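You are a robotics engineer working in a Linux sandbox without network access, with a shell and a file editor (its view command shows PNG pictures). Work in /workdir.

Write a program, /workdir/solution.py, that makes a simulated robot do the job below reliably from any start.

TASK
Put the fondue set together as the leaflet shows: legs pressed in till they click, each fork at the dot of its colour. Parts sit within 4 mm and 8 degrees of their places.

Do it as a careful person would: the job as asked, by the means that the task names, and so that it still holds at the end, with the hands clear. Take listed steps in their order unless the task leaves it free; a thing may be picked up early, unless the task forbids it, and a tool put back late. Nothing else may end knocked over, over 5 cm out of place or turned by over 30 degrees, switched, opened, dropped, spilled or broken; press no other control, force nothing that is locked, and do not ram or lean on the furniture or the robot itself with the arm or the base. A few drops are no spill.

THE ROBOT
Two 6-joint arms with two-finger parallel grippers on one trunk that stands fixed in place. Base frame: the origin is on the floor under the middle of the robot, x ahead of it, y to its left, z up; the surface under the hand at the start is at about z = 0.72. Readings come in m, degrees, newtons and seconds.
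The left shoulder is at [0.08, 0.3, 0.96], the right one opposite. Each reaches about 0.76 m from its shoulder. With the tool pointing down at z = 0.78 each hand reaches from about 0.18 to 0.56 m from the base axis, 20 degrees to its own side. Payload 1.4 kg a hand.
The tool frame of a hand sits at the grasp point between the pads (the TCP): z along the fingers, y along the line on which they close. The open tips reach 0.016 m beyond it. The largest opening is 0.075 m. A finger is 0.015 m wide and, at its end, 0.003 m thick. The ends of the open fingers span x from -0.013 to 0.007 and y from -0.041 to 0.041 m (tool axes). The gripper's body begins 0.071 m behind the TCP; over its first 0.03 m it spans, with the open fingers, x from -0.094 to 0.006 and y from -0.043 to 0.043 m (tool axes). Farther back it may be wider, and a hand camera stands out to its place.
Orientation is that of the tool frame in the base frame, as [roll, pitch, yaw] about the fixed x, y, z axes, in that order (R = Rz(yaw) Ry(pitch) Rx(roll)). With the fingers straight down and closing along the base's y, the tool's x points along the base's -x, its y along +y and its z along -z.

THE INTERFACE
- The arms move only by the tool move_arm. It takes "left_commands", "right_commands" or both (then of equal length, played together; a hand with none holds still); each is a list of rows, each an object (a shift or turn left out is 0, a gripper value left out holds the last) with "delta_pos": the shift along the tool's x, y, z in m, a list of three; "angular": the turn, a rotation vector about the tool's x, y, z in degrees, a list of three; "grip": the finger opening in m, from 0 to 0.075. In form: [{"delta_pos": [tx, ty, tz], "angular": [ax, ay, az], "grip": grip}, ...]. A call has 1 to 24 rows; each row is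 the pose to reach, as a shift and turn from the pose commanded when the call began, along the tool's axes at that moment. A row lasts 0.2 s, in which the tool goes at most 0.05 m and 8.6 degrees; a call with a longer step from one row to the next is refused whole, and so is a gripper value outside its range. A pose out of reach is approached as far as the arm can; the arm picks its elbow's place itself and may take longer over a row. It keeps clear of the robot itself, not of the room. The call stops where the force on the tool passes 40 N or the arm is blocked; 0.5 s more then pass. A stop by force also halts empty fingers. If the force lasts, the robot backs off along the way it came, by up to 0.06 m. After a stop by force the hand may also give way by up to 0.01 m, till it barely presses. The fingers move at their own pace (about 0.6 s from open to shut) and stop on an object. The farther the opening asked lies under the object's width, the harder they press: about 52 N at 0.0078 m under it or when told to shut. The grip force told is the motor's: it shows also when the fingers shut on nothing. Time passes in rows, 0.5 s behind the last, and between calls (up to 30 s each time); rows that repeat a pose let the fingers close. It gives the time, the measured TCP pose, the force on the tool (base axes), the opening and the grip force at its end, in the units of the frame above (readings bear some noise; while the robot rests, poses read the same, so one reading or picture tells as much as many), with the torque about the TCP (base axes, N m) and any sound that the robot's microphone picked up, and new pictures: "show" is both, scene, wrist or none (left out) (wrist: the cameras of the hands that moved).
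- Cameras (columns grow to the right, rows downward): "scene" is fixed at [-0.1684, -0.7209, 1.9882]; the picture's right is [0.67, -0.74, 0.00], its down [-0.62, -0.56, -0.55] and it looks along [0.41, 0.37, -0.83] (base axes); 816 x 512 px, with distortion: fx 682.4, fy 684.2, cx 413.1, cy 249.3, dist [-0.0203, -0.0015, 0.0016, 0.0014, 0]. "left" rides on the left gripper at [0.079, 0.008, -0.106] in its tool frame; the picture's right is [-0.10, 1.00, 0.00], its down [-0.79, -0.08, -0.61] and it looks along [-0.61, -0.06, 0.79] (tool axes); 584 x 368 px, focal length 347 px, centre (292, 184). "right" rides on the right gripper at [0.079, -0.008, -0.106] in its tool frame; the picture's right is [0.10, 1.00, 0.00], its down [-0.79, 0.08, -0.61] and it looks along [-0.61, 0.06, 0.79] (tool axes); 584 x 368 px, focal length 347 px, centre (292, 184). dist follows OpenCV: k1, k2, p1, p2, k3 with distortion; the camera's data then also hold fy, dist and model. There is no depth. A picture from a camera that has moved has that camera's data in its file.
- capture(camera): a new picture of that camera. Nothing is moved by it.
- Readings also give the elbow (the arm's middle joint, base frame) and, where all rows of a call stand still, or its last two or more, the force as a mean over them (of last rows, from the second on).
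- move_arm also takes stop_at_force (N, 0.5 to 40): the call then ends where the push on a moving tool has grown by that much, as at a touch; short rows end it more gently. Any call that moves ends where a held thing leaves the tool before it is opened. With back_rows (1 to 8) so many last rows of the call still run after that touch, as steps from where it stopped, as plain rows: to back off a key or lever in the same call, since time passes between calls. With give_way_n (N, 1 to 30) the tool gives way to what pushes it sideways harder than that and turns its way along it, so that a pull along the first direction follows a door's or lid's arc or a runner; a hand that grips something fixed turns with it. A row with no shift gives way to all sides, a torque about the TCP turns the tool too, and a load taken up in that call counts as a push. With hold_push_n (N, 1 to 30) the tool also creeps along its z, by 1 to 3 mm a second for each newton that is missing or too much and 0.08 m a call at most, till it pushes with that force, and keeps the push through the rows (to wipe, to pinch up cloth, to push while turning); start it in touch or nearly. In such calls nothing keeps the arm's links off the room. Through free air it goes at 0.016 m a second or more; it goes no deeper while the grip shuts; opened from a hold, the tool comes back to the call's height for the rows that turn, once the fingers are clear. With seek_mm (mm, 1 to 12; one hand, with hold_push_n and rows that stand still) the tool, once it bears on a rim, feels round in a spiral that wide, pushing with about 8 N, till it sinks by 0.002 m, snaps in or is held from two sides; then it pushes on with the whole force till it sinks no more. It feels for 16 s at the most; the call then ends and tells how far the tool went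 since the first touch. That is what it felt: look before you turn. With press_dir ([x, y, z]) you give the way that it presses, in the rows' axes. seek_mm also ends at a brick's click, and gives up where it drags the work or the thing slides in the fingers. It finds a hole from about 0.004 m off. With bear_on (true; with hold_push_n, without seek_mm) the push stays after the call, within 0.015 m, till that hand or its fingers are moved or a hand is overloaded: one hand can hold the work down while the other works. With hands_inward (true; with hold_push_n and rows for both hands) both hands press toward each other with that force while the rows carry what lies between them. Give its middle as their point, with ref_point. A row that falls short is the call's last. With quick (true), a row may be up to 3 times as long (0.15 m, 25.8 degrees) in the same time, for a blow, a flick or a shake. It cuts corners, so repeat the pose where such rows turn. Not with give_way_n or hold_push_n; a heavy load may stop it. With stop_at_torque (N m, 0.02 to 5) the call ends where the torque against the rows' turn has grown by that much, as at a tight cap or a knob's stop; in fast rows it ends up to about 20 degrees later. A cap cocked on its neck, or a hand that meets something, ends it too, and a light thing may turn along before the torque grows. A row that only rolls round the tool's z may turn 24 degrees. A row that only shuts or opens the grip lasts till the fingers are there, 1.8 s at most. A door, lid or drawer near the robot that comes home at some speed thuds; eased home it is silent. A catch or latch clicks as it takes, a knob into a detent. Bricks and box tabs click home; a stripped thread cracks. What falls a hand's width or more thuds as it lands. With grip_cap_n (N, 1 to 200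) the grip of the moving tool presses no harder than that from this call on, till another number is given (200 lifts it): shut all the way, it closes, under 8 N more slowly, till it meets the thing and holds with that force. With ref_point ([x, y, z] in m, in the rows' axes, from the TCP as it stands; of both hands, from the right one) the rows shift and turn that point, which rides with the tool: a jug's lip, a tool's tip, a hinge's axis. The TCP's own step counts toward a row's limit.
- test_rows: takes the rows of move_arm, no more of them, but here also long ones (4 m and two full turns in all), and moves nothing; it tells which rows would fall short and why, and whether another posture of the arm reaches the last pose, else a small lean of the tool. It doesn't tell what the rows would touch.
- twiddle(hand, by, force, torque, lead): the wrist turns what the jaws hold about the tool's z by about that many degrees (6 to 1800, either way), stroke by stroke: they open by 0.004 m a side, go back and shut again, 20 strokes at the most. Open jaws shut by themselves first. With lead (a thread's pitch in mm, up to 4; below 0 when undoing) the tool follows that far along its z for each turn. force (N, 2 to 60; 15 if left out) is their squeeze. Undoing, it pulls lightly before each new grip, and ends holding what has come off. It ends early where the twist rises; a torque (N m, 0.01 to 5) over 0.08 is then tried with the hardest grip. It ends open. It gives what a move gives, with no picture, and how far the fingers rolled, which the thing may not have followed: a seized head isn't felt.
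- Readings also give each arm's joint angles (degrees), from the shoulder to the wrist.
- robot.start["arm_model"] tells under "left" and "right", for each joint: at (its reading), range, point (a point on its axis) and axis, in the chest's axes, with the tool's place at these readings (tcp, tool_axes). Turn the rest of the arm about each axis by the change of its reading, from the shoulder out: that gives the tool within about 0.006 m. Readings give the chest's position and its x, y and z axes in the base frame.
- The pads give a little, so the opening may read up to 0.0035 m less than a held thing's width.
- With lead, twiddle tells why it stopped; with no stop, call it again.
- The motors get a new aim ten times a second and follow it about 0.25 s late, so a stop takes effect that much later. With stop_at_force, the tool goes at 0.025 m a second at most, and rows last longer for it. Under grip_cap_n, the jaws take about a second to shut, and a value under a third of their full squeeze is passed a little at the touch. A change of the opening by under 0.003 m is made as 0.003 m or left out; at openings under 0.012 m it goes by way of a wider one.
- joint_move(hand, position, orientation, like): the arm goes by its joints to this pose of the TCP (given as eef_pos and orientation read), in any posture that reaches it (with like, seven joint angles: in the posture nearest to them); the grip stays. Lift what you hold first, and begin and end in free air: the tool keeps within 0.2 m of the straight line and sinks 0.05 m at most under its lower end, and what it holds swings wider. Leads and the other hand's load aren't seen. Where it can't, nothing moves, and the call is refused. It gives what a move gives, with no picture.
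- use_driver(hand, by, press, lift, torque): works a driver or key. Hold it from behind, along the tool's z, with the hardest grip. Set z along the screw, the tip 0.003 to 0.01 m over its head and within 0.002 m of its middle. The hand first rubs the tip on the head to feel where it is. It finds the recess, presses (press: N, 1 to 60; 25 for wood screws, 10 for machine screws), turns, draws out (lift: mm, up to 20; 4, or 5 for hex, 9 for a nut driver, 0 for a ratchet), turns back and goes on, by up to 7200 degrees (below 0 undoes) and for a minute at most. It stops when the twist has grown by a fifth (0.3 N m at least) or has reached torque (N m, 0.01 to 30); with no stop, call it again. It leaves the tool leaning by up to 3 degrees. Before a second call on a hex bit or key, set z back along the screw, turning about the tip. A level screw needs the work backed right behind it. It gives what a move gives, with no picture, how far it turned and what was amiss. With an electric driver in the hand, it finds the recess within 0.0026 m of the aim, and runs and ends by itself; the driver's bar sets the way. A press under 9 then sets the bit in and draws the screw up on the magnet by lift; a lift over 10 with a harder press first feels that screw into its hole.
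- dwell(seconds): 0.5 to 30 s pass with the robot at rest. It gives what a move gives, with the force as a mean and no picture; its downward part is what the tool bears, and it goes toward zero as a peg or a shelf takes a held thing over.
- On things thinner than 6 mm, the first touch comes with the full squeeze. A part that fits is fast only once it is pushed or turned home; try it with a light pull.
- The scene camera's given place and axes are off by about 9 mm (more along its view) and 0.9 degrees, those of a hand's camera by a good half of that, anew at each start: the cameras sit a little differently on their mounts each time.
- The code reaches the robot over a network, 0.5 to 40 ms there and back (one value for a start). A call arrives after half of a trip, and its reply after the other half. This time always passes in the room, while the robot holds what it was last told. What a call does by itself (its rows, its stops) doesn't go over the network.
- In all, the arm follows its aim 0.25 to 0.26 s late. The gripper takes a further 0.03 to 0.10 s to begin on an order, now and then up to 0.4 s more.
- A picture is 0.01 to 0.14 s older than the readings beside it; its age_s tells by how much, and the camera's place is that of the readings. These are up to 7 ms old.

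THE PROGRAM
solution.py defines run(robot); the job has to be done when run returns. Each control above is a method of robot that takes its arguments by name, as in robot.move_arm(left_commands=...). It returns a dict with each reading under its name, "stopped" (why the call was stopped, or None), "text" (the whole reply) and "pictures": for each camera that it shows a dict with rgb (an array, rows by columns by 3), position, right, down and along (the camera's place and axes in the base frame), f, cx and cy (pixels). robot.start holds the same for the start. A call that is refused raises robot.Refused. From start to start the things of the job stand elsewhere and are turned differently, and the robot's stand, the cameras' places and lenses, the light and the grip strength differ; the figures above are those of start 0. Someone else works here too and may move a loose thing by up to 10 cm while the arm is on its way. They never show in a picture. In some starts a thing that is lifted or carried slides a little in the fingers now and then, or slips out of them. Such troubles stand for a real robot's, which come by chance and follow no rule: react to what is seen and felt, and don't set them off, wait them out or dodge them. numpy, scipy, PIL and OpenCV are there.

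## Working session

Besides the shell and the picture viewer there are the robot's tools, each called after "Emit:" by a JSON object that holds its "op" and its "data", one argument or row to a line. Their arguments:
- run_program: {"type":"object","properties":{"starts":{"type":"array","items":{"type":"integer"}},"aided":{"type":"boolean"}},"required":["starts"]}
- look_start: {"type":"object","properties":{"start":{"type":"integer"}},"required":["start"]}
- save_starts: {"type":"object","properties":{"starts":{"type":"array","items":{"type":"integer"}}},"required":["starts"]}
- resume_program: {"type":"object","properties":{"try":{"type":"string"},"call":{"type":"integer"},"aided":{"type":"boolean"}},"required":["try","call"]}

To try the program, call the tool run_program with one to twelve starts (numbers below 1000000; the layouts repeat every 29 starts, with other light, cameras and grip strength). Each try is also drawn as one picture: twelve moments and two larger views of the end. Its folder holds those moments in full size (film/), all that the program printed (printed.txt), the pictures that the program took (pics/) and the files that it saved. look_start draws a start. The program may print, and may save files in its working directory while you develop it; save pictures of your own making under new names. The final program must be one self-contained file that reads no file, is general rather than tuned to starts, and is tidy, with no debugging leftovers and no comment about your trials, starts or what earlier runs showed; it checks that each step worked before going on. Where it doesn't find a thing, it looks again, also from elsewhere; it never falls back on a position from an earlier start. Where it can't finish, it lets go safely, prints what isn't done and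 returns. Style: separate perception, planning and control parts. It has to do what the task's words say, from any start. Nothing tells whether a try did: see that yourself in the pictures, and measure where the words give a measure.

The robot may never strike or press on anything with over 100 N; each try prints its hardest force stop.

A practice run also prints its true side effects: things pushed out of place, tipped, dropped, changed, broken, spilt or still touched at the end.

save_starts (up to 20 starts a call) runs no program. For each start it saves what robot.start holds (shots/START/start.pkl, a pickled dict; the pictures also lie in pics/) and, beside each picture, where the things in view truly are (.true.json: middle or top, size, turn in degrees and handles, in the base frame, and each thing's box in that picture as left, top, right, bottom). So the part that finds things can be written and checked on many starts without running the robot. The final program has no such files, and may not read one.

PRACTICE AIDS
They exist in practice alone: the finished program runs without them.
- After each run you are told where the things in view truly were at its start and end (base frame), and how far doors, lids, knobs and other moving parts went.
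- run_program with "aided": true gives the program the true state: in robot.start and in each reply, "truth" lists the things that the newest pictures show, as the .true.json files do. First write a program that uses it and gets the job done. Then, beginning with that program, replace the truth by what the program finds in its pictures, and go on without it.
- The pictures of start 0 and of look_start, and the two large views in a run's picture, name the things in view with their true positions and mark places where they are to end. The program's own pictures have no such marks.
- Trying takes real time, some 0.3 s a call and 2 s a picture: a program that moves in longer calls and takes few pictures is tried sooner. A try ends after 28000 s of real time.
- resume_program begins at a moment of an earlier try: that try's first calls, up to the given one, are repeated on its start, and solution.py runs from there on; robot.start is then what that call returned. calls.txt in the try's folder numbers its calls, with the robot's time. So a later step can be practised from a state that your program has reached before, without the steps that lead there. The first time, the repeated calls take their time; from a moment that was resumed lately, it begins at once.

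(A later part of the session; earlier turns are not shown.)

```bash
cd /workdir && cat src/a_geometry.py src/b_arm.py
```

```text
import re
from copy import copy
from dataclasses import dataclass, field
from functools import cached_property
from itertools import combinations, permutations, product

import cv2
import numpy as np
from scipy.sparse.csgraph import dijkstra
from scipy.spatial import ConvexHull
from scipy.spatial.transform import Rotation

# =============================================================================
# Geometry: poses are 4x4 matrices, lengths are in metres, angles in degrees
# =============================================================================

MM = 0.001
UP = np.array([0.0, 0.0, 1.0])


def turn(vector):
    """Rotation matrix of a rotation vector given in degrees."""
    return cv2.Rodrigues(np.radians(np.asarray(vector, float)))[0]


def turn_of(R):
    """Rotation vector, in degrees, of a rotation matrix."""
    return Rotation.from_matrix(R).as_rotvec(degrees=True)


def _rotation(angle, i, j):
    R = np.tile(np.eye(3), np.shape(angle) + (1, 1))
    R[..., i, i] = R[..., j, j] = np.cos(np.radians(angle))
    R[..., j, i] = np.sin(np.radians(angle))
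    R[..., i, j] = -R[..., j, i]
    return R


def rot_x(angle):
    return _rotation(angle, 1, 2)


def rot_y(angle):
    return _rotation(angle, 2, 0)


def rot_z(angle):
    return _rotation(angle, 0, 1)


def pose(R=np.eye(3), p=(0, 0, 0)):
    T = np.zeros(np.broadcast_shapes(np.shape(R)[:-2], np.shape(p)[:-1]) + (4, 4))
    T[..., :3, :3], T[..., :3, 3], T[..., 3, 3] = R, p, 1
    return T


def inverse(T):
    return pose(T[:3, :3].T, -T[:3, :3].T @ T[:3, 3])


def apply(T, points):
    """Points carried by a pose, or by each of a stack of poses."""
    return np.asarray(points) @ np.swapaxes(T[..., :3, :3], -1, -2) + (T[:3, 3] if T.ndim == 2 else T[:, None, :3, 3])


def shifted(T, shift):
    return pose(T[..., :3, :3], T[..., :3, 3] + shift)


def raised(T, height):
    return shifted(T, UP * height)


def nudged(T, step):
    """T after a step: a shift and a turn (radians) about its origin, both in world axes."""
    return pose(cv2.Rodrigues(np.asarray(step[3:], float))[0] @ T[:3, :3], T[:3, 3] + step[:3])


def step_between(A, B):
    """The step that nudges A to B."""
    return np.r_[B[:3, 3] - A[:3, 3], np.radians(turn_of(B[:3, :3] @ A[:3, :3].T))]


def between(A, B, share):
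    return nudged(A, step_between(A, B) * share)


def apart(A, B):
    """The distance and the angle between two poses."""
    step = step_between(A, B)
    return norm(step[:3]), np.degrees(norm(step[3:]))


def norm(v, axis=None):
    return np.linalg.norm(v, axis=axis)


def unit(v):
    return v / np.maximum(np.linalg.norm(v, axis=-1, keepdims=True), 1e-12)


def wrap(angle, period=360.0):
    return (angle + period / 2) % period - period / 2


def bearing(v):
    return np.degrees(np.arctan2(v[..., 1], v[..., 0]))


def heading(angle):
    return rot_z(angle)[..., 0]


def yaw_of(T):
    return bearing(T[:3, 0])


def tilt_of(T):
    return np.degrees(np.arccos(np.clip(T[2, 2], -1, 1)))


def align(a, b):
    """The least rotation that takes direction a to direction b."""
    a, b = unit(np.asarray(a, float)), unit(np.asarray(b, float))
    axis = np.cross(a, b)
    if norm(axis) < 1e-9:
        return np.eye(3) if a @ b > 0 else turn(180 * unit(np.cross(a, [0.3, 0.5, 0.8])))
    return turn(unit(axis) * np.degrees(np.arctan2(norm(axis), a @ b)))


def lattice(reach, step, axes=np.eye(3)):
    """Shifts on a grid that reaches so far along each of the axes."""
    ticks = [np.arange(-np.floor(r / s + 1e-6), np.floor(r / s + 1e-6) + 1) * s
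             for r, s in zip(np.broadcast_to(reach, 3), np.broadcast_to(step, 3))]
    return np.stack(np.meshgrid(*ticks, indexing="ij"), -1).reshape(-1, 3) @ np.transpose(axes)


class Body:
    """Something with a shape and a pose."""

    def __init__(self, shape, T, name=""):
        self.shape, self.pose, self.name = shape, T, name

    def at(self, T):
        return Body(self.shape, T, self.name)

    @property
    def place(self):
        return self.pose[:3, 3]

    @property
    def middle(self):
        return apply(self.pose, self.shape.bounds.mean(0))

    @property
    def skin(self):
        return apply(self.pose, self.shape.skin)


class Shape:
    """A rigid body made of tubes and convex blocks, with the edges that a camera can see on it.

    The builder methods take millimetres; everything else is in metres.
    """

    def __init__(self):
        self.tubes, self.blocks, self.walls = [], [], []
        self.points, self.tangents = np.zeros((0, 3)), np.zeros((0, 3))
        self.spacing = np.zeros(0)

    def _edge(self, points, tangents, length):
        self.points = np.vstack([self.points, points])
        self.tangents = np.vstack([self.tangents, tangents])
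        self.spacing = np.r_[self.spacing, np.full(len(points), length / len(points))]
        return self

    def circle(self, z, r, at=(0, 0), frame=np.eye(4), arc=(0, 360)):
        span = np.radians(arc[1] - arc[0])
        count = 8 * int(np.clip(round(span * r / 18), 2, 12))
        a = np.radians(arc[0]) + span * (np.arange(count) + 0.5) / count
        points = np.c_[at[0] + r * np.cos(a), at[1] + r * np.sin(a), np.full(count, z)] * MM
        tangents = np.c_[-np.sin(a), np.cos(a), 0 * a]
        return self._edge(apply(frame, points), tangents @ frame[:3, :3].T, span * r * MM)

    def line(self, *corners, frame=np.eye(4)):
        corners = apply(frame, np.array(corners, float) * MM)
        for a, b in zip(corners, corners[1:]):
            count = 4 * int(np.clip(round(norm(b - a) / 0.012), 1, 10))
            along = (np.arange(count)[:, None] + 0.5) / count
            self._edge(a + (b - a) * along, np.tile(unit(b - a), (count, 1)), norm(b - a))
        return self

    def tube(self, z, r, hole=0, at=(0, 0), frame=np.eye(4), edges="TtBw"):
        """A cone or cylinder over the heights z. Edges: T/B outer top/bottom, t/b inner, w wall."""
        r, hole = np.broadcast_to(r, 2), np.broadcast_to(hole, 2)
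        for letter, height, radius in zip("BTbt", [*z, *z], [*r, *hole]):
            if letter in edges and radius > 0:
                self.circle(height, radius, at, frame)
        centred = frame @ pose(p=(at[0] * MM, at[1] * MM, 0))
        self.tubes.append((inverse(centred), np.r_[z, r, hole] * MM))
        if "w" in edges:
            self.walls.append((centred, np.r_[z, r] * MM))
        return self

    def block(self, corners, frame=np.eye(4)):
        corners = apply(frame, np.array(corners, float) * MM)
        planes = np.unique(ConvexHull(corners).equations.round(7), axis=0)
        self.blocks.append((planes, corners))
        return self

    def box(self, x, y, z, frame=np.eye(4), edges=True):
        corners = list(product(x, y, z))
        if edges:
            for i, bit in product(range(8), (1, 2, 4)):
                if not i & bit:
                    self.line(corners[i], corners[i | bit], frame=frame)
        return self.block(corners, frame)

    def joined(self, shape, frame):
        """Adds another shape at a pose."""
        self.tubes += [(back @ inverse(frame), sizes) for back, sizes in shape.tubes]
        self.walls += [(frame @ centred, sizes) for centred, sizes in shape.walls]
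        self.points = np.vstack([self.points, apply(frame, shape.points)])
        self.tangents = np.vstack([self.tangents, shape.tangents @ frame[:3, :3].T])
        self.spacing = np.r_[self.spacing, shape.spacing]
        for _, corners in shape.blocks:
            self.block(corners / MM, frame)
        return self

    @cached_property
    def skin(self):
        """Points all over the outside of the body."""
        points = []
        for frame, (z0, z1, r0, r1, _, _) in self.tubes:
            for share in np.linspace(0, 1, 2 + int((z1 - z0) / 0.012)):
                r = r0 + (r1 - r0) * share
                a = np.linspace(0, 2 * np.pi, 4 + int(r / 0.0015), endpoint=False)
                ring = np.c_[r * np.cos(a), r * np.sin(a), 0 * a + z0 + (z1 - z0) * share]
                points.append(apply(inverse(frame), ring))
        for _, corners in self.blocks:
            points += [np.linspace(a, b, 2 + int(norm(b - a) / 0.015)) for a, b in combinations(corners, 2)]
        return np.unique(np.vstack(points).round(5), axis=0)

    @cached_property
    def bounds(self):
        return np.array([self.skin.min(0) - MM, self.skin.max(0) + MM])

    @cached_property
    def radius(self):
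        """The radius of a ball round the body's middle that holds it."""
        return norm(self.skin - self.bounds.mean(0), axis=1).max() + MM

    def outline(self, eye):
        """Edge points, their tangents and spacing, with the walls' outlines as seen from the eye."""
        points, tangents, spacing = [self.points], [self.tangents], [self.spacing]
        for frame, (z0, z1, r0, r1) in self.walls:
            e = (eye - frame[:3, 3]) @ frame[:3, :3]
            cosine = (r0 + (r1 - r0) * (e[2] - z0) / (z1 - z0)) / max(np.hypot(e[0], e[1]), 1e-6)
            if abs(cosine) > 0.97:
                continue
            count = int(np.clip((z1 - z0) / 0.002, 3, 30))
            along = (np.arange(count)[:, None] + 0.5) / count
            for side in (1, -1):
                out = heading(bearing(e) + side * np.degrees(np.arccos(cosine)))
                a, b = apply(frame, [out * r0 + UP * z0, out * r1 + UP * z1])
                points.append(a + (b - a) * along)
                tangents.append(np.tile(unit(b - a), (count, 1)))
                spacing.append(np.full(count, (z1 - z0) / count))
        return np.vstack(points), np.vstack(tangents), np.concatenate(spacing)

    def hides(self, eye, points, grow=-0.3 * MM):
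        """Which points lie behind this body, grown by a margin, as seen from the eye."""
        hidden = np.zeros(len(points), bool)
        for frame, (z0, z1, r0, r1, h0, h1) in self.tubes:
            p = apply(frame, points)
            d = apply(frame, eye) - p
            dz = np.where(np.abs(d[:, 2]) < 1e-9, 1e-9, d[:, 2])
            ta, tb = (z0 - grow - p[:, 2]) / dz, (z1 + grow - p[:, 2]) / dz
            t0, t1 = np.maximum(np.minimum(ta, tb), 0), np.minimum(np.maximum(ta, tb), 1)
            slope = (r1 - r0) / (z1 - z0)
            r, dr = r0 + grow + slope * (p[:, 2] - z0), slope * dz
            a = d[:, 0] ** 2 + d[:, 1] ** 2 - dr ** 2
            b = p[:, 0] * d[:, 0] + p[:, 1] * d[:, 1] - r * dr
            t = np.array([t0, t1, np.clip(-b / np.where(np.abs(a) < 1e-12, 1e-12, a), t0, t1)])
            radial = np.hypot(p[:, 0] + t * d[:, 0], p[:, 1] + t * d[:, 1])
            hit = (t0 < t1) & (radial < r + t * dr).any(0)
            if h0 or h1:
                hit &= (radial > h0 - grow + (h1 - h0) * (p[:, 2] + t * dz - z0) / (z1 - z0)).any(0)
            hidden |= hit
        for planes, _ in self.blocks:
            outside = points @ planes[:, :3].T + planes[:, 3] - grow
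            rate = (eye - points) @ planes[:, :3].T
            t = -outside / np.where(np.abs(rate) < 1e-12, 1e-12, rate)
            enter = np.where(rate <= -1e-12, t, 0).max(1, initial=0)
            leave = np.where(rate > -1e-12, t, 1).min(1, initial=1)
            hidden |= enter < leave
        return hidden

    def distance(self, points):
        """Distance from each point to the body, below zero inside it."""
        best = np.full(len(points), np.inf)
        for frame, (z0, z1, r0, r1, h0, h1) in self.tubes:
            p = apply(frame, points)
            share = np.clip((p[:, 2] - z0) / (z1 - z0), 0, 1)
            radial = np.hypot(p[:, 0], p[:, 1])
            across = radial - r0 - (r1 - r0) * share
            if h0 or h1:
                across = np.maximum(across, h0 + (h1 - h0) * share - radial)
            along = np.maximum(z0 - p[:, 2], p[:, 2] - z1)
            outside = np.hypot(np.maximum(across, 0), np.maximum(along, 0))
            best = np.minimum(best, outside + np.minimum(np.maximum(across, along), 0))
        for planes, _ in self.blocks:
            outside = points @ planes[:, :3].T + planes[:, 3]
            worst = outside.max(1)
            if len(planes) == 6:
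                worst = np.where(worst > 0, norm(np.maximum(outside, 0), axis=1), worst)
            best = np.minimum(best, worst)
        return best
from a_geometry import *

# =============================================================================
# The robot: kinematics, the shape of a hand, and the errors of its readings
# =============================================================================

SIDES = ("left", "right")
SIGN = {"left": -1, "right": 1}
SHOULDER = {"left": np.array([0.06, 0.3, 0.96]), "right": np.array([0.06, -0.3, 0.96])}
JOINT_LOW = np.array([-148, -88, 2, -88, 2, -118.0])
JOINT_HIGH = np.array([173, 118, 175, 88, 178, 118.0])
SHOULDER_OUT, UPPER_ARM, FOREARM, WRIST = 0.02, 0.264, np.array([0.245, 0, 0.06]), 0.0739
WRIST_TO_TCP = np.array([0.0437, 0, 0.1664])
FINGERS_DOWN = np.diag([-1.0, 1.0, -1.0])
OPEN = 0.075
CAMERA_MOUNT = {"left": pose(turn([-28.47, -31.38, 91.60]), [0.0794, 0.0081, -0.106]),
                "right": pose(turn([-30.58, -27.78, 81.25]), [0.0790, -0.0078, -0.106])}


def other(side):
    return "left" if side == "right" else "right"


def attitude(azimuth, tilt, roll=0.0):
    """Fingers leaning out by tilt toward the azimuth; without roll they close level."""
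    return rot_z(azimuth) @ rot_y(-tilt) @ rot_z(roll) @ FINGERS_DOWN


def forward(side, q):
    """The tool's pose, the places of shoulder, elbow and both wrist joints, and the wrist's axes."""
    s, q = SIGN[side], np.moveaxis(np.asarray(q, float), -1, 0)
    swing = rot_z(s * q[0])
    wrist = swing @ rot_y(q[1] + q[2] + q[3] - 180)
    links = [swing[..., 0] * SHOULDER_OUT, (swing @ rot_y(q[1]))[..., 2] * UPPER_ARM,
             swing @ rot_y(q[1] + q[2] - 90) @ FOREARM, -WRIST * wrist[..., 2]]
    places = SHOULDER[side] + np.cumsum(links, 0)
    R = wrist @ rot_x(-s * (q[4] - 90)) @ rot_z(-s * q[5]) @ FINGERS_DOWN
    return pose(R, places[-1] + R @ WRIST_TO_TCP), places, wrist


def solve(side, T):
    """Joint angles for a tool pose, and the degrees that they have to spare (below zero: out of reach)."""
    s, R = SIGN[side], T[..., :3, :3]
    w = T[..., :3, 3] - R @ WRIST_TO_TCP - SHOULDER[side]
    swing = bearing(w)
    M = rot_z(-swing) @ R @ FINGERS_DOWN
    pitch = np.arctan2(M[..., 0, 2], M[..., 2, 2])
    r, z = np.hypot(w[..., 0], w[..., 1]) - SHOULDER_OUT + WRIST * np.sin(pitch), w[..., 2] + WRIST * np.cos(pitch)
    fore = np.hypot(FOREARM[0], FOREARM[2])
    cosine = (r * r + z * z - UPPER_ARM ** 2 - fore ** 2) / (2 * UPPER_ARM * fore)
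    bend = np.arccos(np.clip(cosine, -1, 1))
    lift = np.arctan2(r, z) - np.arctan2(fore * np.sin(bend), UPPER_ARM + fore * np.cos(bend))
    elbow = bend + np.arctan2(FOREARM[2], FOREARM[0])
    q = np.degrees(np.stack([np.radians(s * swing), lift, elbow, pitch + np.pi - lift - elbow,
                             np.pi / 2 + s * np.arcsin(np.clip(M[..., 1, 2], -1, 1)),
                             -s * np.arctan2(M[..., 1, 0], M[..., 1, 1])], -1))
    slack = np.minimum(q - JOINT_LOW, JOINT_HIGH - q).min(-1)
    return q, np.minimum(slack, (UPPER_ARM + fore - np.hypot(r, z)) / MM + 1.5)


def finger_outline(gap):
    """The edges of the fingers that the hand's own camera sees."""
    shape = Shape()
    for s in (1, -1):
        def at(*corners):
            return [(x, s * (gap / MM / 2 + y), z) for x, y, z in corners]
        shape.line(*at((5.5, 0, 15.4), (-5, 0, 15.5), (-17.3, 0, 1.8), (-43.3, 0, -38.4)))
        shape.line(*at((5.5, 0, 15.4), (5.5, 2.6, 15.4), (7, 6.5, -13.2), (8.7, 21.8, -54.2)))
        shape.block(at((3.5, 0, 14), (-5, 0, 14), (-17, 0, 1), (-43, 0, -39), (3, 0, -57), (3, 2, 5), (3, 15, -57)))
    return shape.box((-90, 7), (-70, 70), (-80, -65), edges=False)


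def hand_solid(gap, whole=False):
    """What a hand hides: its fingers and their slide, and with whole also its motor and camera."""
    shape, half = Shape(), gap / MM / 2
    for s in (1, -1):
        def at(*corners):
            return [(x, s * (half + y), z) for x, y, z in corners]
        waist = [(7, 6.5, -13.2), (7, 0, -13.2), (-27, 0, -13.2)]
        shape.block(at((5.5, 0, 15.6), (-5, 0, 15.6), (5.5, 2.6, 15.6), (-17.3, 0, 1.8), *waist))
        shape.block(at((8.7, 22, -54.2), (9, 24, -66), (9, 0, -66), (-62, 0, -66), (-62, 15, -66), *waist))
    width = max(half + 26, 45)
    shape.box((-94, 10), (-width, width), (-100, -64), edges=False)
    if whole:
        shape.tube((-200, -100), 33, at=(-45, 0), edges="").box((-15, 104), (-24, 24), (-136, -96), edges=False)
    return shape


FINGER_PROFILE = np.array([(5.5, 15.6), (-5, 15.6), (-18, 2), (-35, -18), (-52, -31), (-75, -42), (-96, -46),
                           (-96, -66), (9, -66), (7, -13)], float)       # x and z in the tool's frame, mm


def _finger_points():
    """Points on one finger whose pad lies at y = 0."""
    rim = [np.linspace(a, b, 1 + int(norm(b - a) / (4 if max(a[1], b[1]) > 0 else 8)), endpoint=False)
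           for a, b in zip(FINGER_PROFILE, np.roll(FINGER_PROFILE, -1, 0))]
    face = [(x, z) for x in range(-1, -90, -8) for z in (9, 2, -6, -14, -24, -34, -46)
            if cv2.pointPolygonTest(FINGER_PROFILE.astype(np.float32), (x, z), True) > 3]
    x, z = np.vstack([*rim, face]).T
    thickness = np.interp(z, (-66, -54, -13, 15.6), (25, 22, 6.5, 2.6))
    return np.vstack([np.c_[x, 0 * x, z], np.c_[x, thickness, z]]) * MM


def _hand_balls():
    """Centres and radii of the balls that cover a hand without its fingers."""
    slide = [(x, y, -70, 15) for x in np.linspace(-84, -3, 6) for y in np.linspace(-32, 32, 5)]
    motor = [(-45, 0, z, 32) for z in range(-95, -200, -20)]
    stick = [(x, 0, -122, 10) for x in range(-10, 80, 10)]
    camera = [(*(np.array([79.2, 0, -106]) + rot_y(-38) @ corner), 5)
              for corner in product((-7.5, 0, 7.5), (-16, -5, 5, 16), (-18, -4))]
    return np.array([*slide, *motor, *stick, *camera]) * MM


FINGER_POINTS, HAND_BALLS = _finger_points(), _hand_balls()


def hand_balls(gap):
    """Rows of x, y, z and radius that cover a hand with this opening, in the tool's frame."""
    finger = np.c_[FINGER_POINTS + (0, gap / 2, 0), np.zeros(len(FINGER_POINTS))]
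    return np.vstack([finger, finger * (1, -1, 1, 1), HAND_BALLS])


def arm_balls(side, q):
    """For each row of joint angles, the balls that cover the arm from the elbow to the wrist's motor."""
    _, (_, elbow, knuckle, wrist), axes = forward(side, q)
    centres = [elbow + (knuckle - elbow) * share for share in np.linspace(0, 1, 7)]
    centres += [(knuckle + wrist) / 2, wrist + axes[..., 0] * 0.05, wrist + axes[..., 0] * 0.075]
    centres = np.stack(centres, -2)
    return np.concatenate([centres, np.full(centres.shape[:-1] + (1,), 0.038)], -1)


TRUNK = Body(Shape().box((-100, 168), (-440, 440), (783, 858), edges=False)
             .tube((830, 2000), 40, at=(-40, 0), edges="")
             .tube((830, 1010), 70, at=(60, 300), edges="")
             .tube((830, 1010), 70, at=(60, -300), edges=""), np.eye(4), "trunk")


def arm_body(side, reading, tool, gap, margin=0.0):
    """The whole arm as one body, for the other arm to keep clear of and as a screen to its camera."""
    shape = hand_solid(gap, whole=True)
    _, places, axes = forward(side, solve(side, reading)[0])
    ends = apply(inverse(reading), [*places, places[-1] + axes[:, 0] * 0.095])
    for a, b in zip(ends, ends[1:]):
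        shape.tube((-25, norm(b - a) / MM + 10), 40 + margin / MM, frame=pose(align(UP, b - a), a), edges="")
    if margin:
        shape.box((-96 - margin / MM, 100 + margin / MM), np.array([-1, 1]) * (gap / 2 + 0.025 + margin) / MM,
                  (-135, -60), edges=False)
    return Body(shape, tool, side + " arm")


class Calibration:
    """Learns, from pictures of a known body, where one hand truly is for each reading."""

    SCATTER = np.r_[[1.0 * MM] * 3, np.radians([0.2] * 3)]     # what the model cannot explain

    def __init__(self, side):
        self.side = side
        self.mount = CAMERA_MOUNT[side]
        self.weights = np.zeros(self.basis(forward(side, [0, 0, 90, 60, 90, 0])[0]).shape[1])
        self.sightings = []

    def basis(self, T):
        """Pose errors from joint offsets, sag, gearing, the arm's footing and the camera's seat."""
        q = solve(self.side, T)[0]
        s, R = SIGN[self.side], T[:3, :3]
        _, places, wrist = forward(self.side, q)
        axes = np.array([s * UP, wrist[:, 1], wrist[:, 1], wrist[:, 1], -s * wrist[:, 0], s * R[:, 2]])
        origins = [SHOULDER[self.side], *places, places[-1]]
        joints = np.radians(np.vstack([np.cross(axes, T[:3, 3] - origins).T, axes.T]))
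        lever = np.cross(np.eye(3), T[:3, 3] - SHOULDER[self.side]).T
        nothing = np.zeros((3, 3))
        return np.hstack([joints * [1, 1, 1, 2, 2.5, 3.5], joints * joints[2] * 95,
                          joints * (q - [30, 20, 90, 60, 90, 0]) / 150,
                          np.block([[np.eye(3) * 2.5 * MM, lever * 0.006], [nothing, np.eye(3) * 0.006]]),
                          np.block([[R * 0.8 * MM, nothing], [nothing, R * 0.004]])])

    def truth(self, reading):
        return nudged(reading, self.basis(reading) @ self.weights)

    def reading(self, truth):
        T = truth
        for _ in range(3):
            T = nudged(truth, -self.basis(T) @ self.weights)
        return T

    def note(self, reading, camera, covariance):
        """Records that the camera was found at this pose, so surely, at this reading."""
        truth = camera @ inverse(self.mount)
        doubt = 3 * carried(truth[:3, 3] - camera[:3, 3]) @ covariance @ carried(truth[:3, 3] - camera[:3, 3]).T
        white = np.linalg.inv(np.linalg.cholesky(doubt + np.diag(self.SCATTER ** 2)))
        self.sightings.append([white, self.basis(reading), reading, truth])


def carried(lever):
    """Turns the step of a pose into the step of a point that rides with it at this lever."""
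    carry = np.eye(6)
    carry[:3, 3:] = np.cross(np.eye(3), lever).T
    return carry


def learn(calibrations, landmark=None):
    """Fits the arms' errors to their sightings, trusting the odd ones less.

    A landmark, on which all sightings were taken, is shifted and turned on the table to suit them.
    """
    size = len(calibrations[0].weights)
    total = size * len(calibrations) + 3
    rows = []
    for n, calibration in enumerate(calibrations):
        for white, basis, reading, truth in calibration.sightings:
            A = np.zeros((6, total))
            A[:, n * size:(n + 1) * size] = basis
            if landmark:
                A[:, -3:] = -carried(truth[:3, 3] - landmark.place)[:, [0, 1, 5]] * (0.03, 0.03, 0.1)
            rows.append((white @ A, white @ step_between(reading, truth)))
    if not rows:
        return
    A, y = (np.array(column) for column in zip(*rows))
    trust = np.ones(len(rows))
    for _ in range(5):
        weighted = (A * trust[:, None, None]).reshape(-1, total)
        x = np.linalg.solve(np.eye(total) + weighted.T @ A.reshape(-1, total), weighted.T @ y.ravel())
        trust = 1 / (1 + (norm(A @ x - y, axis=1) / 4) ** 4)
    for n, calibration in enumerate(calibrations):
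        calibration.weights = x[n * size:(n + 1) * size]
    if landmark:
        before, landmark.pose = landmark.pose, nudged(landmark.pose, [0.03 * x[-3], 0.03 * x[-2], 0, 0, 0, 0.1 * x[-1]])
        for calibration in calibrations:
            for sighting in calibration.sightings:
                sighting[3] = landmark.pose @ inverse(before) @ sighting[3]
```

```bash
cd /workdir && cat src/c_models.py
```

```text
from b_arm import *

# =============================================================================
# The fondue set: the shapes of its parts, how they may be gripped, where they belong
# =============================================================================

TABLE, MAT = 0.720, 0.729                 # heights of the table and of the mat that the parts come on
BOARD, RAIL, RACK = 17.6, 140.0, 121.5    # mm: tops of the base's board, of its rail and of the fork rack
CENTRE = (-17.5, 0.0)                     # mm in the base's frame, whose x points at the rail
SOCKETS = [tuple(CENTRE + 68.2 * heading(a)[:2]) for a in (0, 120, 240)]
CUP_RINGS = [(x, y) for y in (-113.4, 113.4) for x in (-19.5, -104.9)]
PITCH = [36.1 * (k - 2.5) for k in range(6)]
HOLES, DOTS = [(123.7, y) for y in PITCH], [(112.3, y) for y in PITCH]
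LEG_SHOULDER, FORK_TIP, FORK_TOP = 84.7, -114.5, 83.0
HANDLE_BEARING = 155.0                    # the pot's handle in the leaflet's view from above


def base_shape():
    shape, x, y = Shape(), 142.6, 147.5
    for s, z in product((1, -1), (0, BOARD)):
        shape.line((s * x, 20 - y, z), (s * x, y - 20, z)).line((20 - x, s * y, z), (x - 20, s * y, z))
    shape.box((-x, x), (-y, y), (0, BOARD), edges=False)
    shape.tube((BOARD, BOARD + 5.3), 30.8, 27.5, CENTRE, edges="TtBb")
    for at in CUP_RINGS:
        shape.tube((BOARD, BOARD + 4.2), 26.8, 23.65, at, edges="TtBb")
    for at in SOCKETS:
        shape.tube((BOARD, BOARD + 15.2), 10.6, 6.5, at)
    shape.box((106.5, 134.7), (-125.6, 125.6), (128.5, RAIL))
    for side in ((111.8, 123.3), (-123.3, -111.8)):
        shape.box((111.8, 130.1), side, (BOARD, 128.5))
    for hole, dot in zip(HOLES, DOTS):
        shape.circle(RAIL, 4, hole).circle(RAIL + 0.3, 5, dot)
    return shape


def rack_shape():
    shape = Shape().box((-125.2, 125.2), (-13.2, 13.2), (109.5, RACK))
    for side in ((111, 122.6), (-122.6, -111)):
        shape.box(side, (-9.2, 9.2), (0, 109.5))
    return shape


def ring_shape():
    shape = Shape().tube((0, 12.3), 51.6, 45.2, edges="TtBbw")
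    for angle in (0, 120, 240):
        frame = pose(rot_z(angle))
        shape.tube((0, 8.5), 8.7, 4.2, (68, 0), frame).box((50.6, 60.5), (-4.8, 4.8), (0, 8.5), frame, edges=False)
        for y in (4.8, -4.8):
            shape.line((52, y, 8.5), (59, y, 8.5), frame=frame)
    return shape


def handle_shape():
    frame = pose(rot_y(90), (0.066, 0, 0.0565))
    return Shape().tube((0, 19.3), 5, frame=frame, edges="w").tube((19.3, 82), (7.7, 9.9), frame=frame, edges="TBw")


def pot_shape():
    return (Shape().tube((17, 76.3), 66.3, 63.6, edges="Ttbw").tube((6, 17), (55, 66.3), edges="")
            .tube((0, 6), 44, edges="").joined(HANDLE, np.eye(4)))


def guard_shape():
    return (Shape().tube((0, 3.8), 61, 55, edges="").tube((3.8, 6.4), 68.5, 55, edges="TB")
            .tube((6.4, 9), (68.5, 39.5), (55, 37), edges="").tube((7, 23.1), 39.5, 37.1, edges="Ttbw"))


BASE, RACK_SHAPE, HANDLE = base_shape(), rack_shape(), handle_shape()
BASE_BULK = base_shape().box((111.8, 130.1), (-112, 112), (BOARD, 128.5), edges=False)   # no reaching under the rail
HOLDER = Shape().tube((0, 19), 11.9, 6.75)
LEAFLET = (Shape().line((0, -214, 0), (0, 214, 0), (0, 214, 303), (0, -214, 303), (0, -214, 0), frame=pose(rot_y(28.4)))
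           .box((0, 20), (-214, 214), (0, 303), pose(rot_y(28.4)), edges=False))
# These are in the rack's frame: the rack and the legs' holders are fixed to the mat.
MAT_SHAPE = Shape().box((-139, 220), (-21, 885), (-9, 0), edges=False)
TABLE_TOP = Shape().box((-164, 700), (-300, 925), (-20, 40), edges=False)
NEXT_TABLE = Shape().box((-50, 800), (985, 1500), (-20, 100), edges=False)
HOLDERS_AT = (0.19, 0.804, 0)


@dataclass
class Grip:
    """A way to hold a part: the tool's pose in the part's frame, and the width between the pads."""
    tool: np.ndarray
    width: float
    cost: float


def pinch(point, azimuth, tilt, level, short=0.0):
    """The tool's pose when the fingers' lowest corner is level with a point (mm) of the part.

    The upright line through that point crosses the middle of the pads so many mm higher up, or
    lies beyond their middle by short.
    """
    R = attitude(0, tilt)
    u, _, v = R @ np.insert(FINGER_PROFILE, 1, 0, axis=1).T
    share = (v.min() + level - v) / (np.roll(v, -1) - v + 1e-9)
    crossings = (u + share * (np.roll(u, -1) - u))[(share >= 0) & (share < 1)]
    middle = max(crossings.mean(), crossings.max() - 12)
    return pose(rot_z(azimuth) @ R, (np.array(point) - rot_z(azimuth) @ (middle + short, 0, v.min())) * MM)


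def grips_across(width, heights, level, tilts, lean_cost, shorts=(0,)):
    """Grips across a round part; heights maps each height of the fingertips to its cost."""
    return [Grip(pinch((0, 0, z), 0, tilt, level(z), short), width * MM,
                 cost + lean_cost * ((tilt - 10) / 30) ** 2 + 0.25 * short)
            for z, cost in heights.items() for tilt in tilts for short in shorts if not short or tilt >= 40]


def grips_on_wall(radius, width, z, level, angles, tilts, lean_cost):
    """Grips with one finger inside a round wall and one outside."""
    return [Grip(pinch(radius * heading(angle) + UP * z, angle + way, tilt, level), width * MM,
                 lean_cost * ((tilt - 10) / 30) ** 2)
            for angle in angles for way in (90, -90) for tilt in tilts]


@dataclass(eq=False)
class Kind:
    """A kind of part."""
    name: str
    shape: Shape
    grips: list
    turns: np.ndarray     # the turns about its axis that leave it looking the same
    depth: float          # how far it goes down into its place
    play: float           # how far off it may be and still go in
    colours: dict         # the least share that each of its colours has in a picture of it
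    count: int = 1


ROUND = np.arange(0, 360, 10.0)
TILTS = (-50, -40, -30, -20, -10, 0, 10, 20, 30, 40, 45, 50, 54, 57, 60)
LEANS = (-10, 5, 20, 35, 45)
KINDS = {kind.name: kind for kind in (
    Kind("burner", Shape().tube((0, 30), 25.9, 22.3).tube((0, 5), 22.3, edges="T"),
         grips_across(51.8, {10: 0, 17: 0.4}, lambda z: 8, TILTS, 0.5, (0, 8, 15)), ROUND, 5.3 * MM, 1.6 * MM,
         {"grey": 0.06}),
    Kind("tin", Shape().tube((0, 35.2), 21.35, edges="TBw").circle(35.4, 18.9),
         grips_across(42.7, {26.5: 0, 23: 0.8}, lambda z: 5, TILTS, 0.8), ROUND, 25 * MM, 1.0 * MM, {"blue": 0.12}),
    Kind("cover", Shape().tube((0, 24.7), 29.5, 26.5, edges="TBw").tube((23.7, 26.7), 28.5, 11.55, edges="Ttb"),
         grips_across(59, {6: 0, 13: 0.4}, lambda z: 8, TILTS, 0.8, (0, 8)), ROUND, 18 * MM, 1.0 * MM, {"brass": 0.4}),
    Kind("snuffer", Shape().tube((0, 4.5), 10, edges="").tube((4.5, 7.3), 19.6, edges="TBw")
         .tube((7.3, 26), 7.3, edges="TBw"),
         grips_across(14.6, {11: 0, 15: 0.5}, lambda z: 7, TILTS, 0.5), ROUND, 4.5 * MM, 1.5 * MM, {"grey": 0.25}),
    Kind("leg", Shape().tube((0, LEG_SHOULDER), 5.7, edges="TBw").tube((LEG_SHOULDER, 96.3), 2.95, edges="Tw"),
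         grips_across(11.4, {45: 0, 57: 0.1, 68: 0.4}, lambda z: 10, TILTS, 0.3), ROUND, 15.2 * MM, 0.8 * MM,
         {"black": 0.4}, 3),
    Kind("cup", Shape().tube((0, 34.4), (20.5, 26.8), (17.4, 24)).tube((0, 4.6), 17.9, edges="T"),
         grips_across(53, {19: 0, 24: 0.5}, lambda z: 34 - z, TILTS, 0.3, (0, 8, 15, 21)), ROUND, 4.2 * MM, 3 * MM,
         {"green": 0.1, "grey": 0}, 4),
    Kind("fork", Shape().tube((0, FORK_TOP - 1.5), (6.6, 6.9), edges="TBw").circle(65.2, 6.9)
         .tube((FORK_TIP + 20, 0), 1.5, edges="w").tube((FORK_TIP, FORK_TIP + 20), 2.5, edges=""),
         grips_across(13.6, {18: 0.1, 33: 0, 48: 0.2}, lambda z: 10, (20, 30, 40, 50, 55, 60, 65, 70), 0.1),
         ROUND, -FORK_TIP * MM, 1.2 * MM, {"orange": 0.15}, 6),
    Kind("ring", ring_shape(), grips_on_wall(48.4, 6.4, 2.5, 9.8, (35, 48, 60, 72, 85), LEANS, 0.6),
         np.array([0, 120, 240.0]), 11.6 * MM, 1.2 * MM, {"black": 0.3}),
    Kind("pot", pot_shape(), grips_on_wall(65, 2.7, 53, 23, range(40, 321, 20), LEANS, 0.6),
         np.array([0.0]), 6 * MM, 1.2 * MM, {"grey": 0.1, "orange": 0.05}),
    Kind("guard", guard_shape(), grips_on_wall(38.3, 2.4, 12, 11, (0,), LEANS, 0.6), ROUND, 3.8 * MM, 1.5 * MM,
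         {"grey": 0.25}))}


FORKS_IN_RACK = [pose(p=(x * MM, 0, RACK * MM)) for x in PITCH]
HOLDERS_IN_ROW = [pose(p=(0, y * MM, 0)) for y in (-50, 0, 50)]
FULL_RACK, FULL_HOLDERS = rack_shape(), Shape()
for _frame in FORKS_IN_RACK:
    FULL_RACK.joined(KINDS["fork"].shape, _frame)
for _frame in HOLDERS_IN_ROW:
    FULL_HOLDERS.joined(HOLDER, _frame).joined(KINDS["leg"].shape, _frame)


class Part(Body):
    """One part of the set."""

    def __init__(self, kind, T, stuck=0.0):
        super().__init__(kind.shape, T, kind.name)
        self.kind = kind
        self.colour = None        # of a fork's cap
        self.seated = False       # whether it is in its place
        self.stuck = stuck        # how far it has to be drawn along its axis to come free


def on_base(base, at, z, angle=0.0):
    """The pose of something that stands at this point (mm) of the base."""
    return base.pose @ pose(rot_z(angle), np.r_[at, z] * MM)


class Scene:
    """What is known of the things on the table."""

    def __init__(self):
        self.base = self.rack = self.leaflet = None
        self.holders, self.parts = [], []

    def named(self, name):
        return [part for part in self.parts if part.name == name]

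    def things(self, *without):
        """The bodies that a camera can see."""
        return [body for body in (self.base, self.rack, self.leaflet, *self.holders, *self.parts)
                if body and body not in without]

    def missing(self):
        """The kinds of which not all parts have been found."""
        return [kind for kind in KINDS.values() if len(self.named(kind.name)) < kind.count]

    def ground(self, points):
        """The height of the table, the mat or the board at each of these points."""
        heights = np.full(len(points), TABLE)
        for body, shape, top in ((self.rack, MAT_SHAPE, MAT), (self.base, BASE, MAT + BOARD * MM)):
            if body:
                local = apply(inverse(body.pose), points)[:, :2]
                heights[((local > shape.bounds[0, :2]) & (local < shape.bounds[1, :2])).all(1)] = top
        return heights

    def obstacles(self, *without):
        """The bodies that a hand has to keep clear of."""
        bodies = [Body(BASE_BULK, body.pose, body.name) if body is self.base else body for body in self.things(*without)]
        return bodies + [Body(shape, self.rack.pose) for shape in (MAT_SHAPE, NEXT_TABLE) if self.rack]
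```

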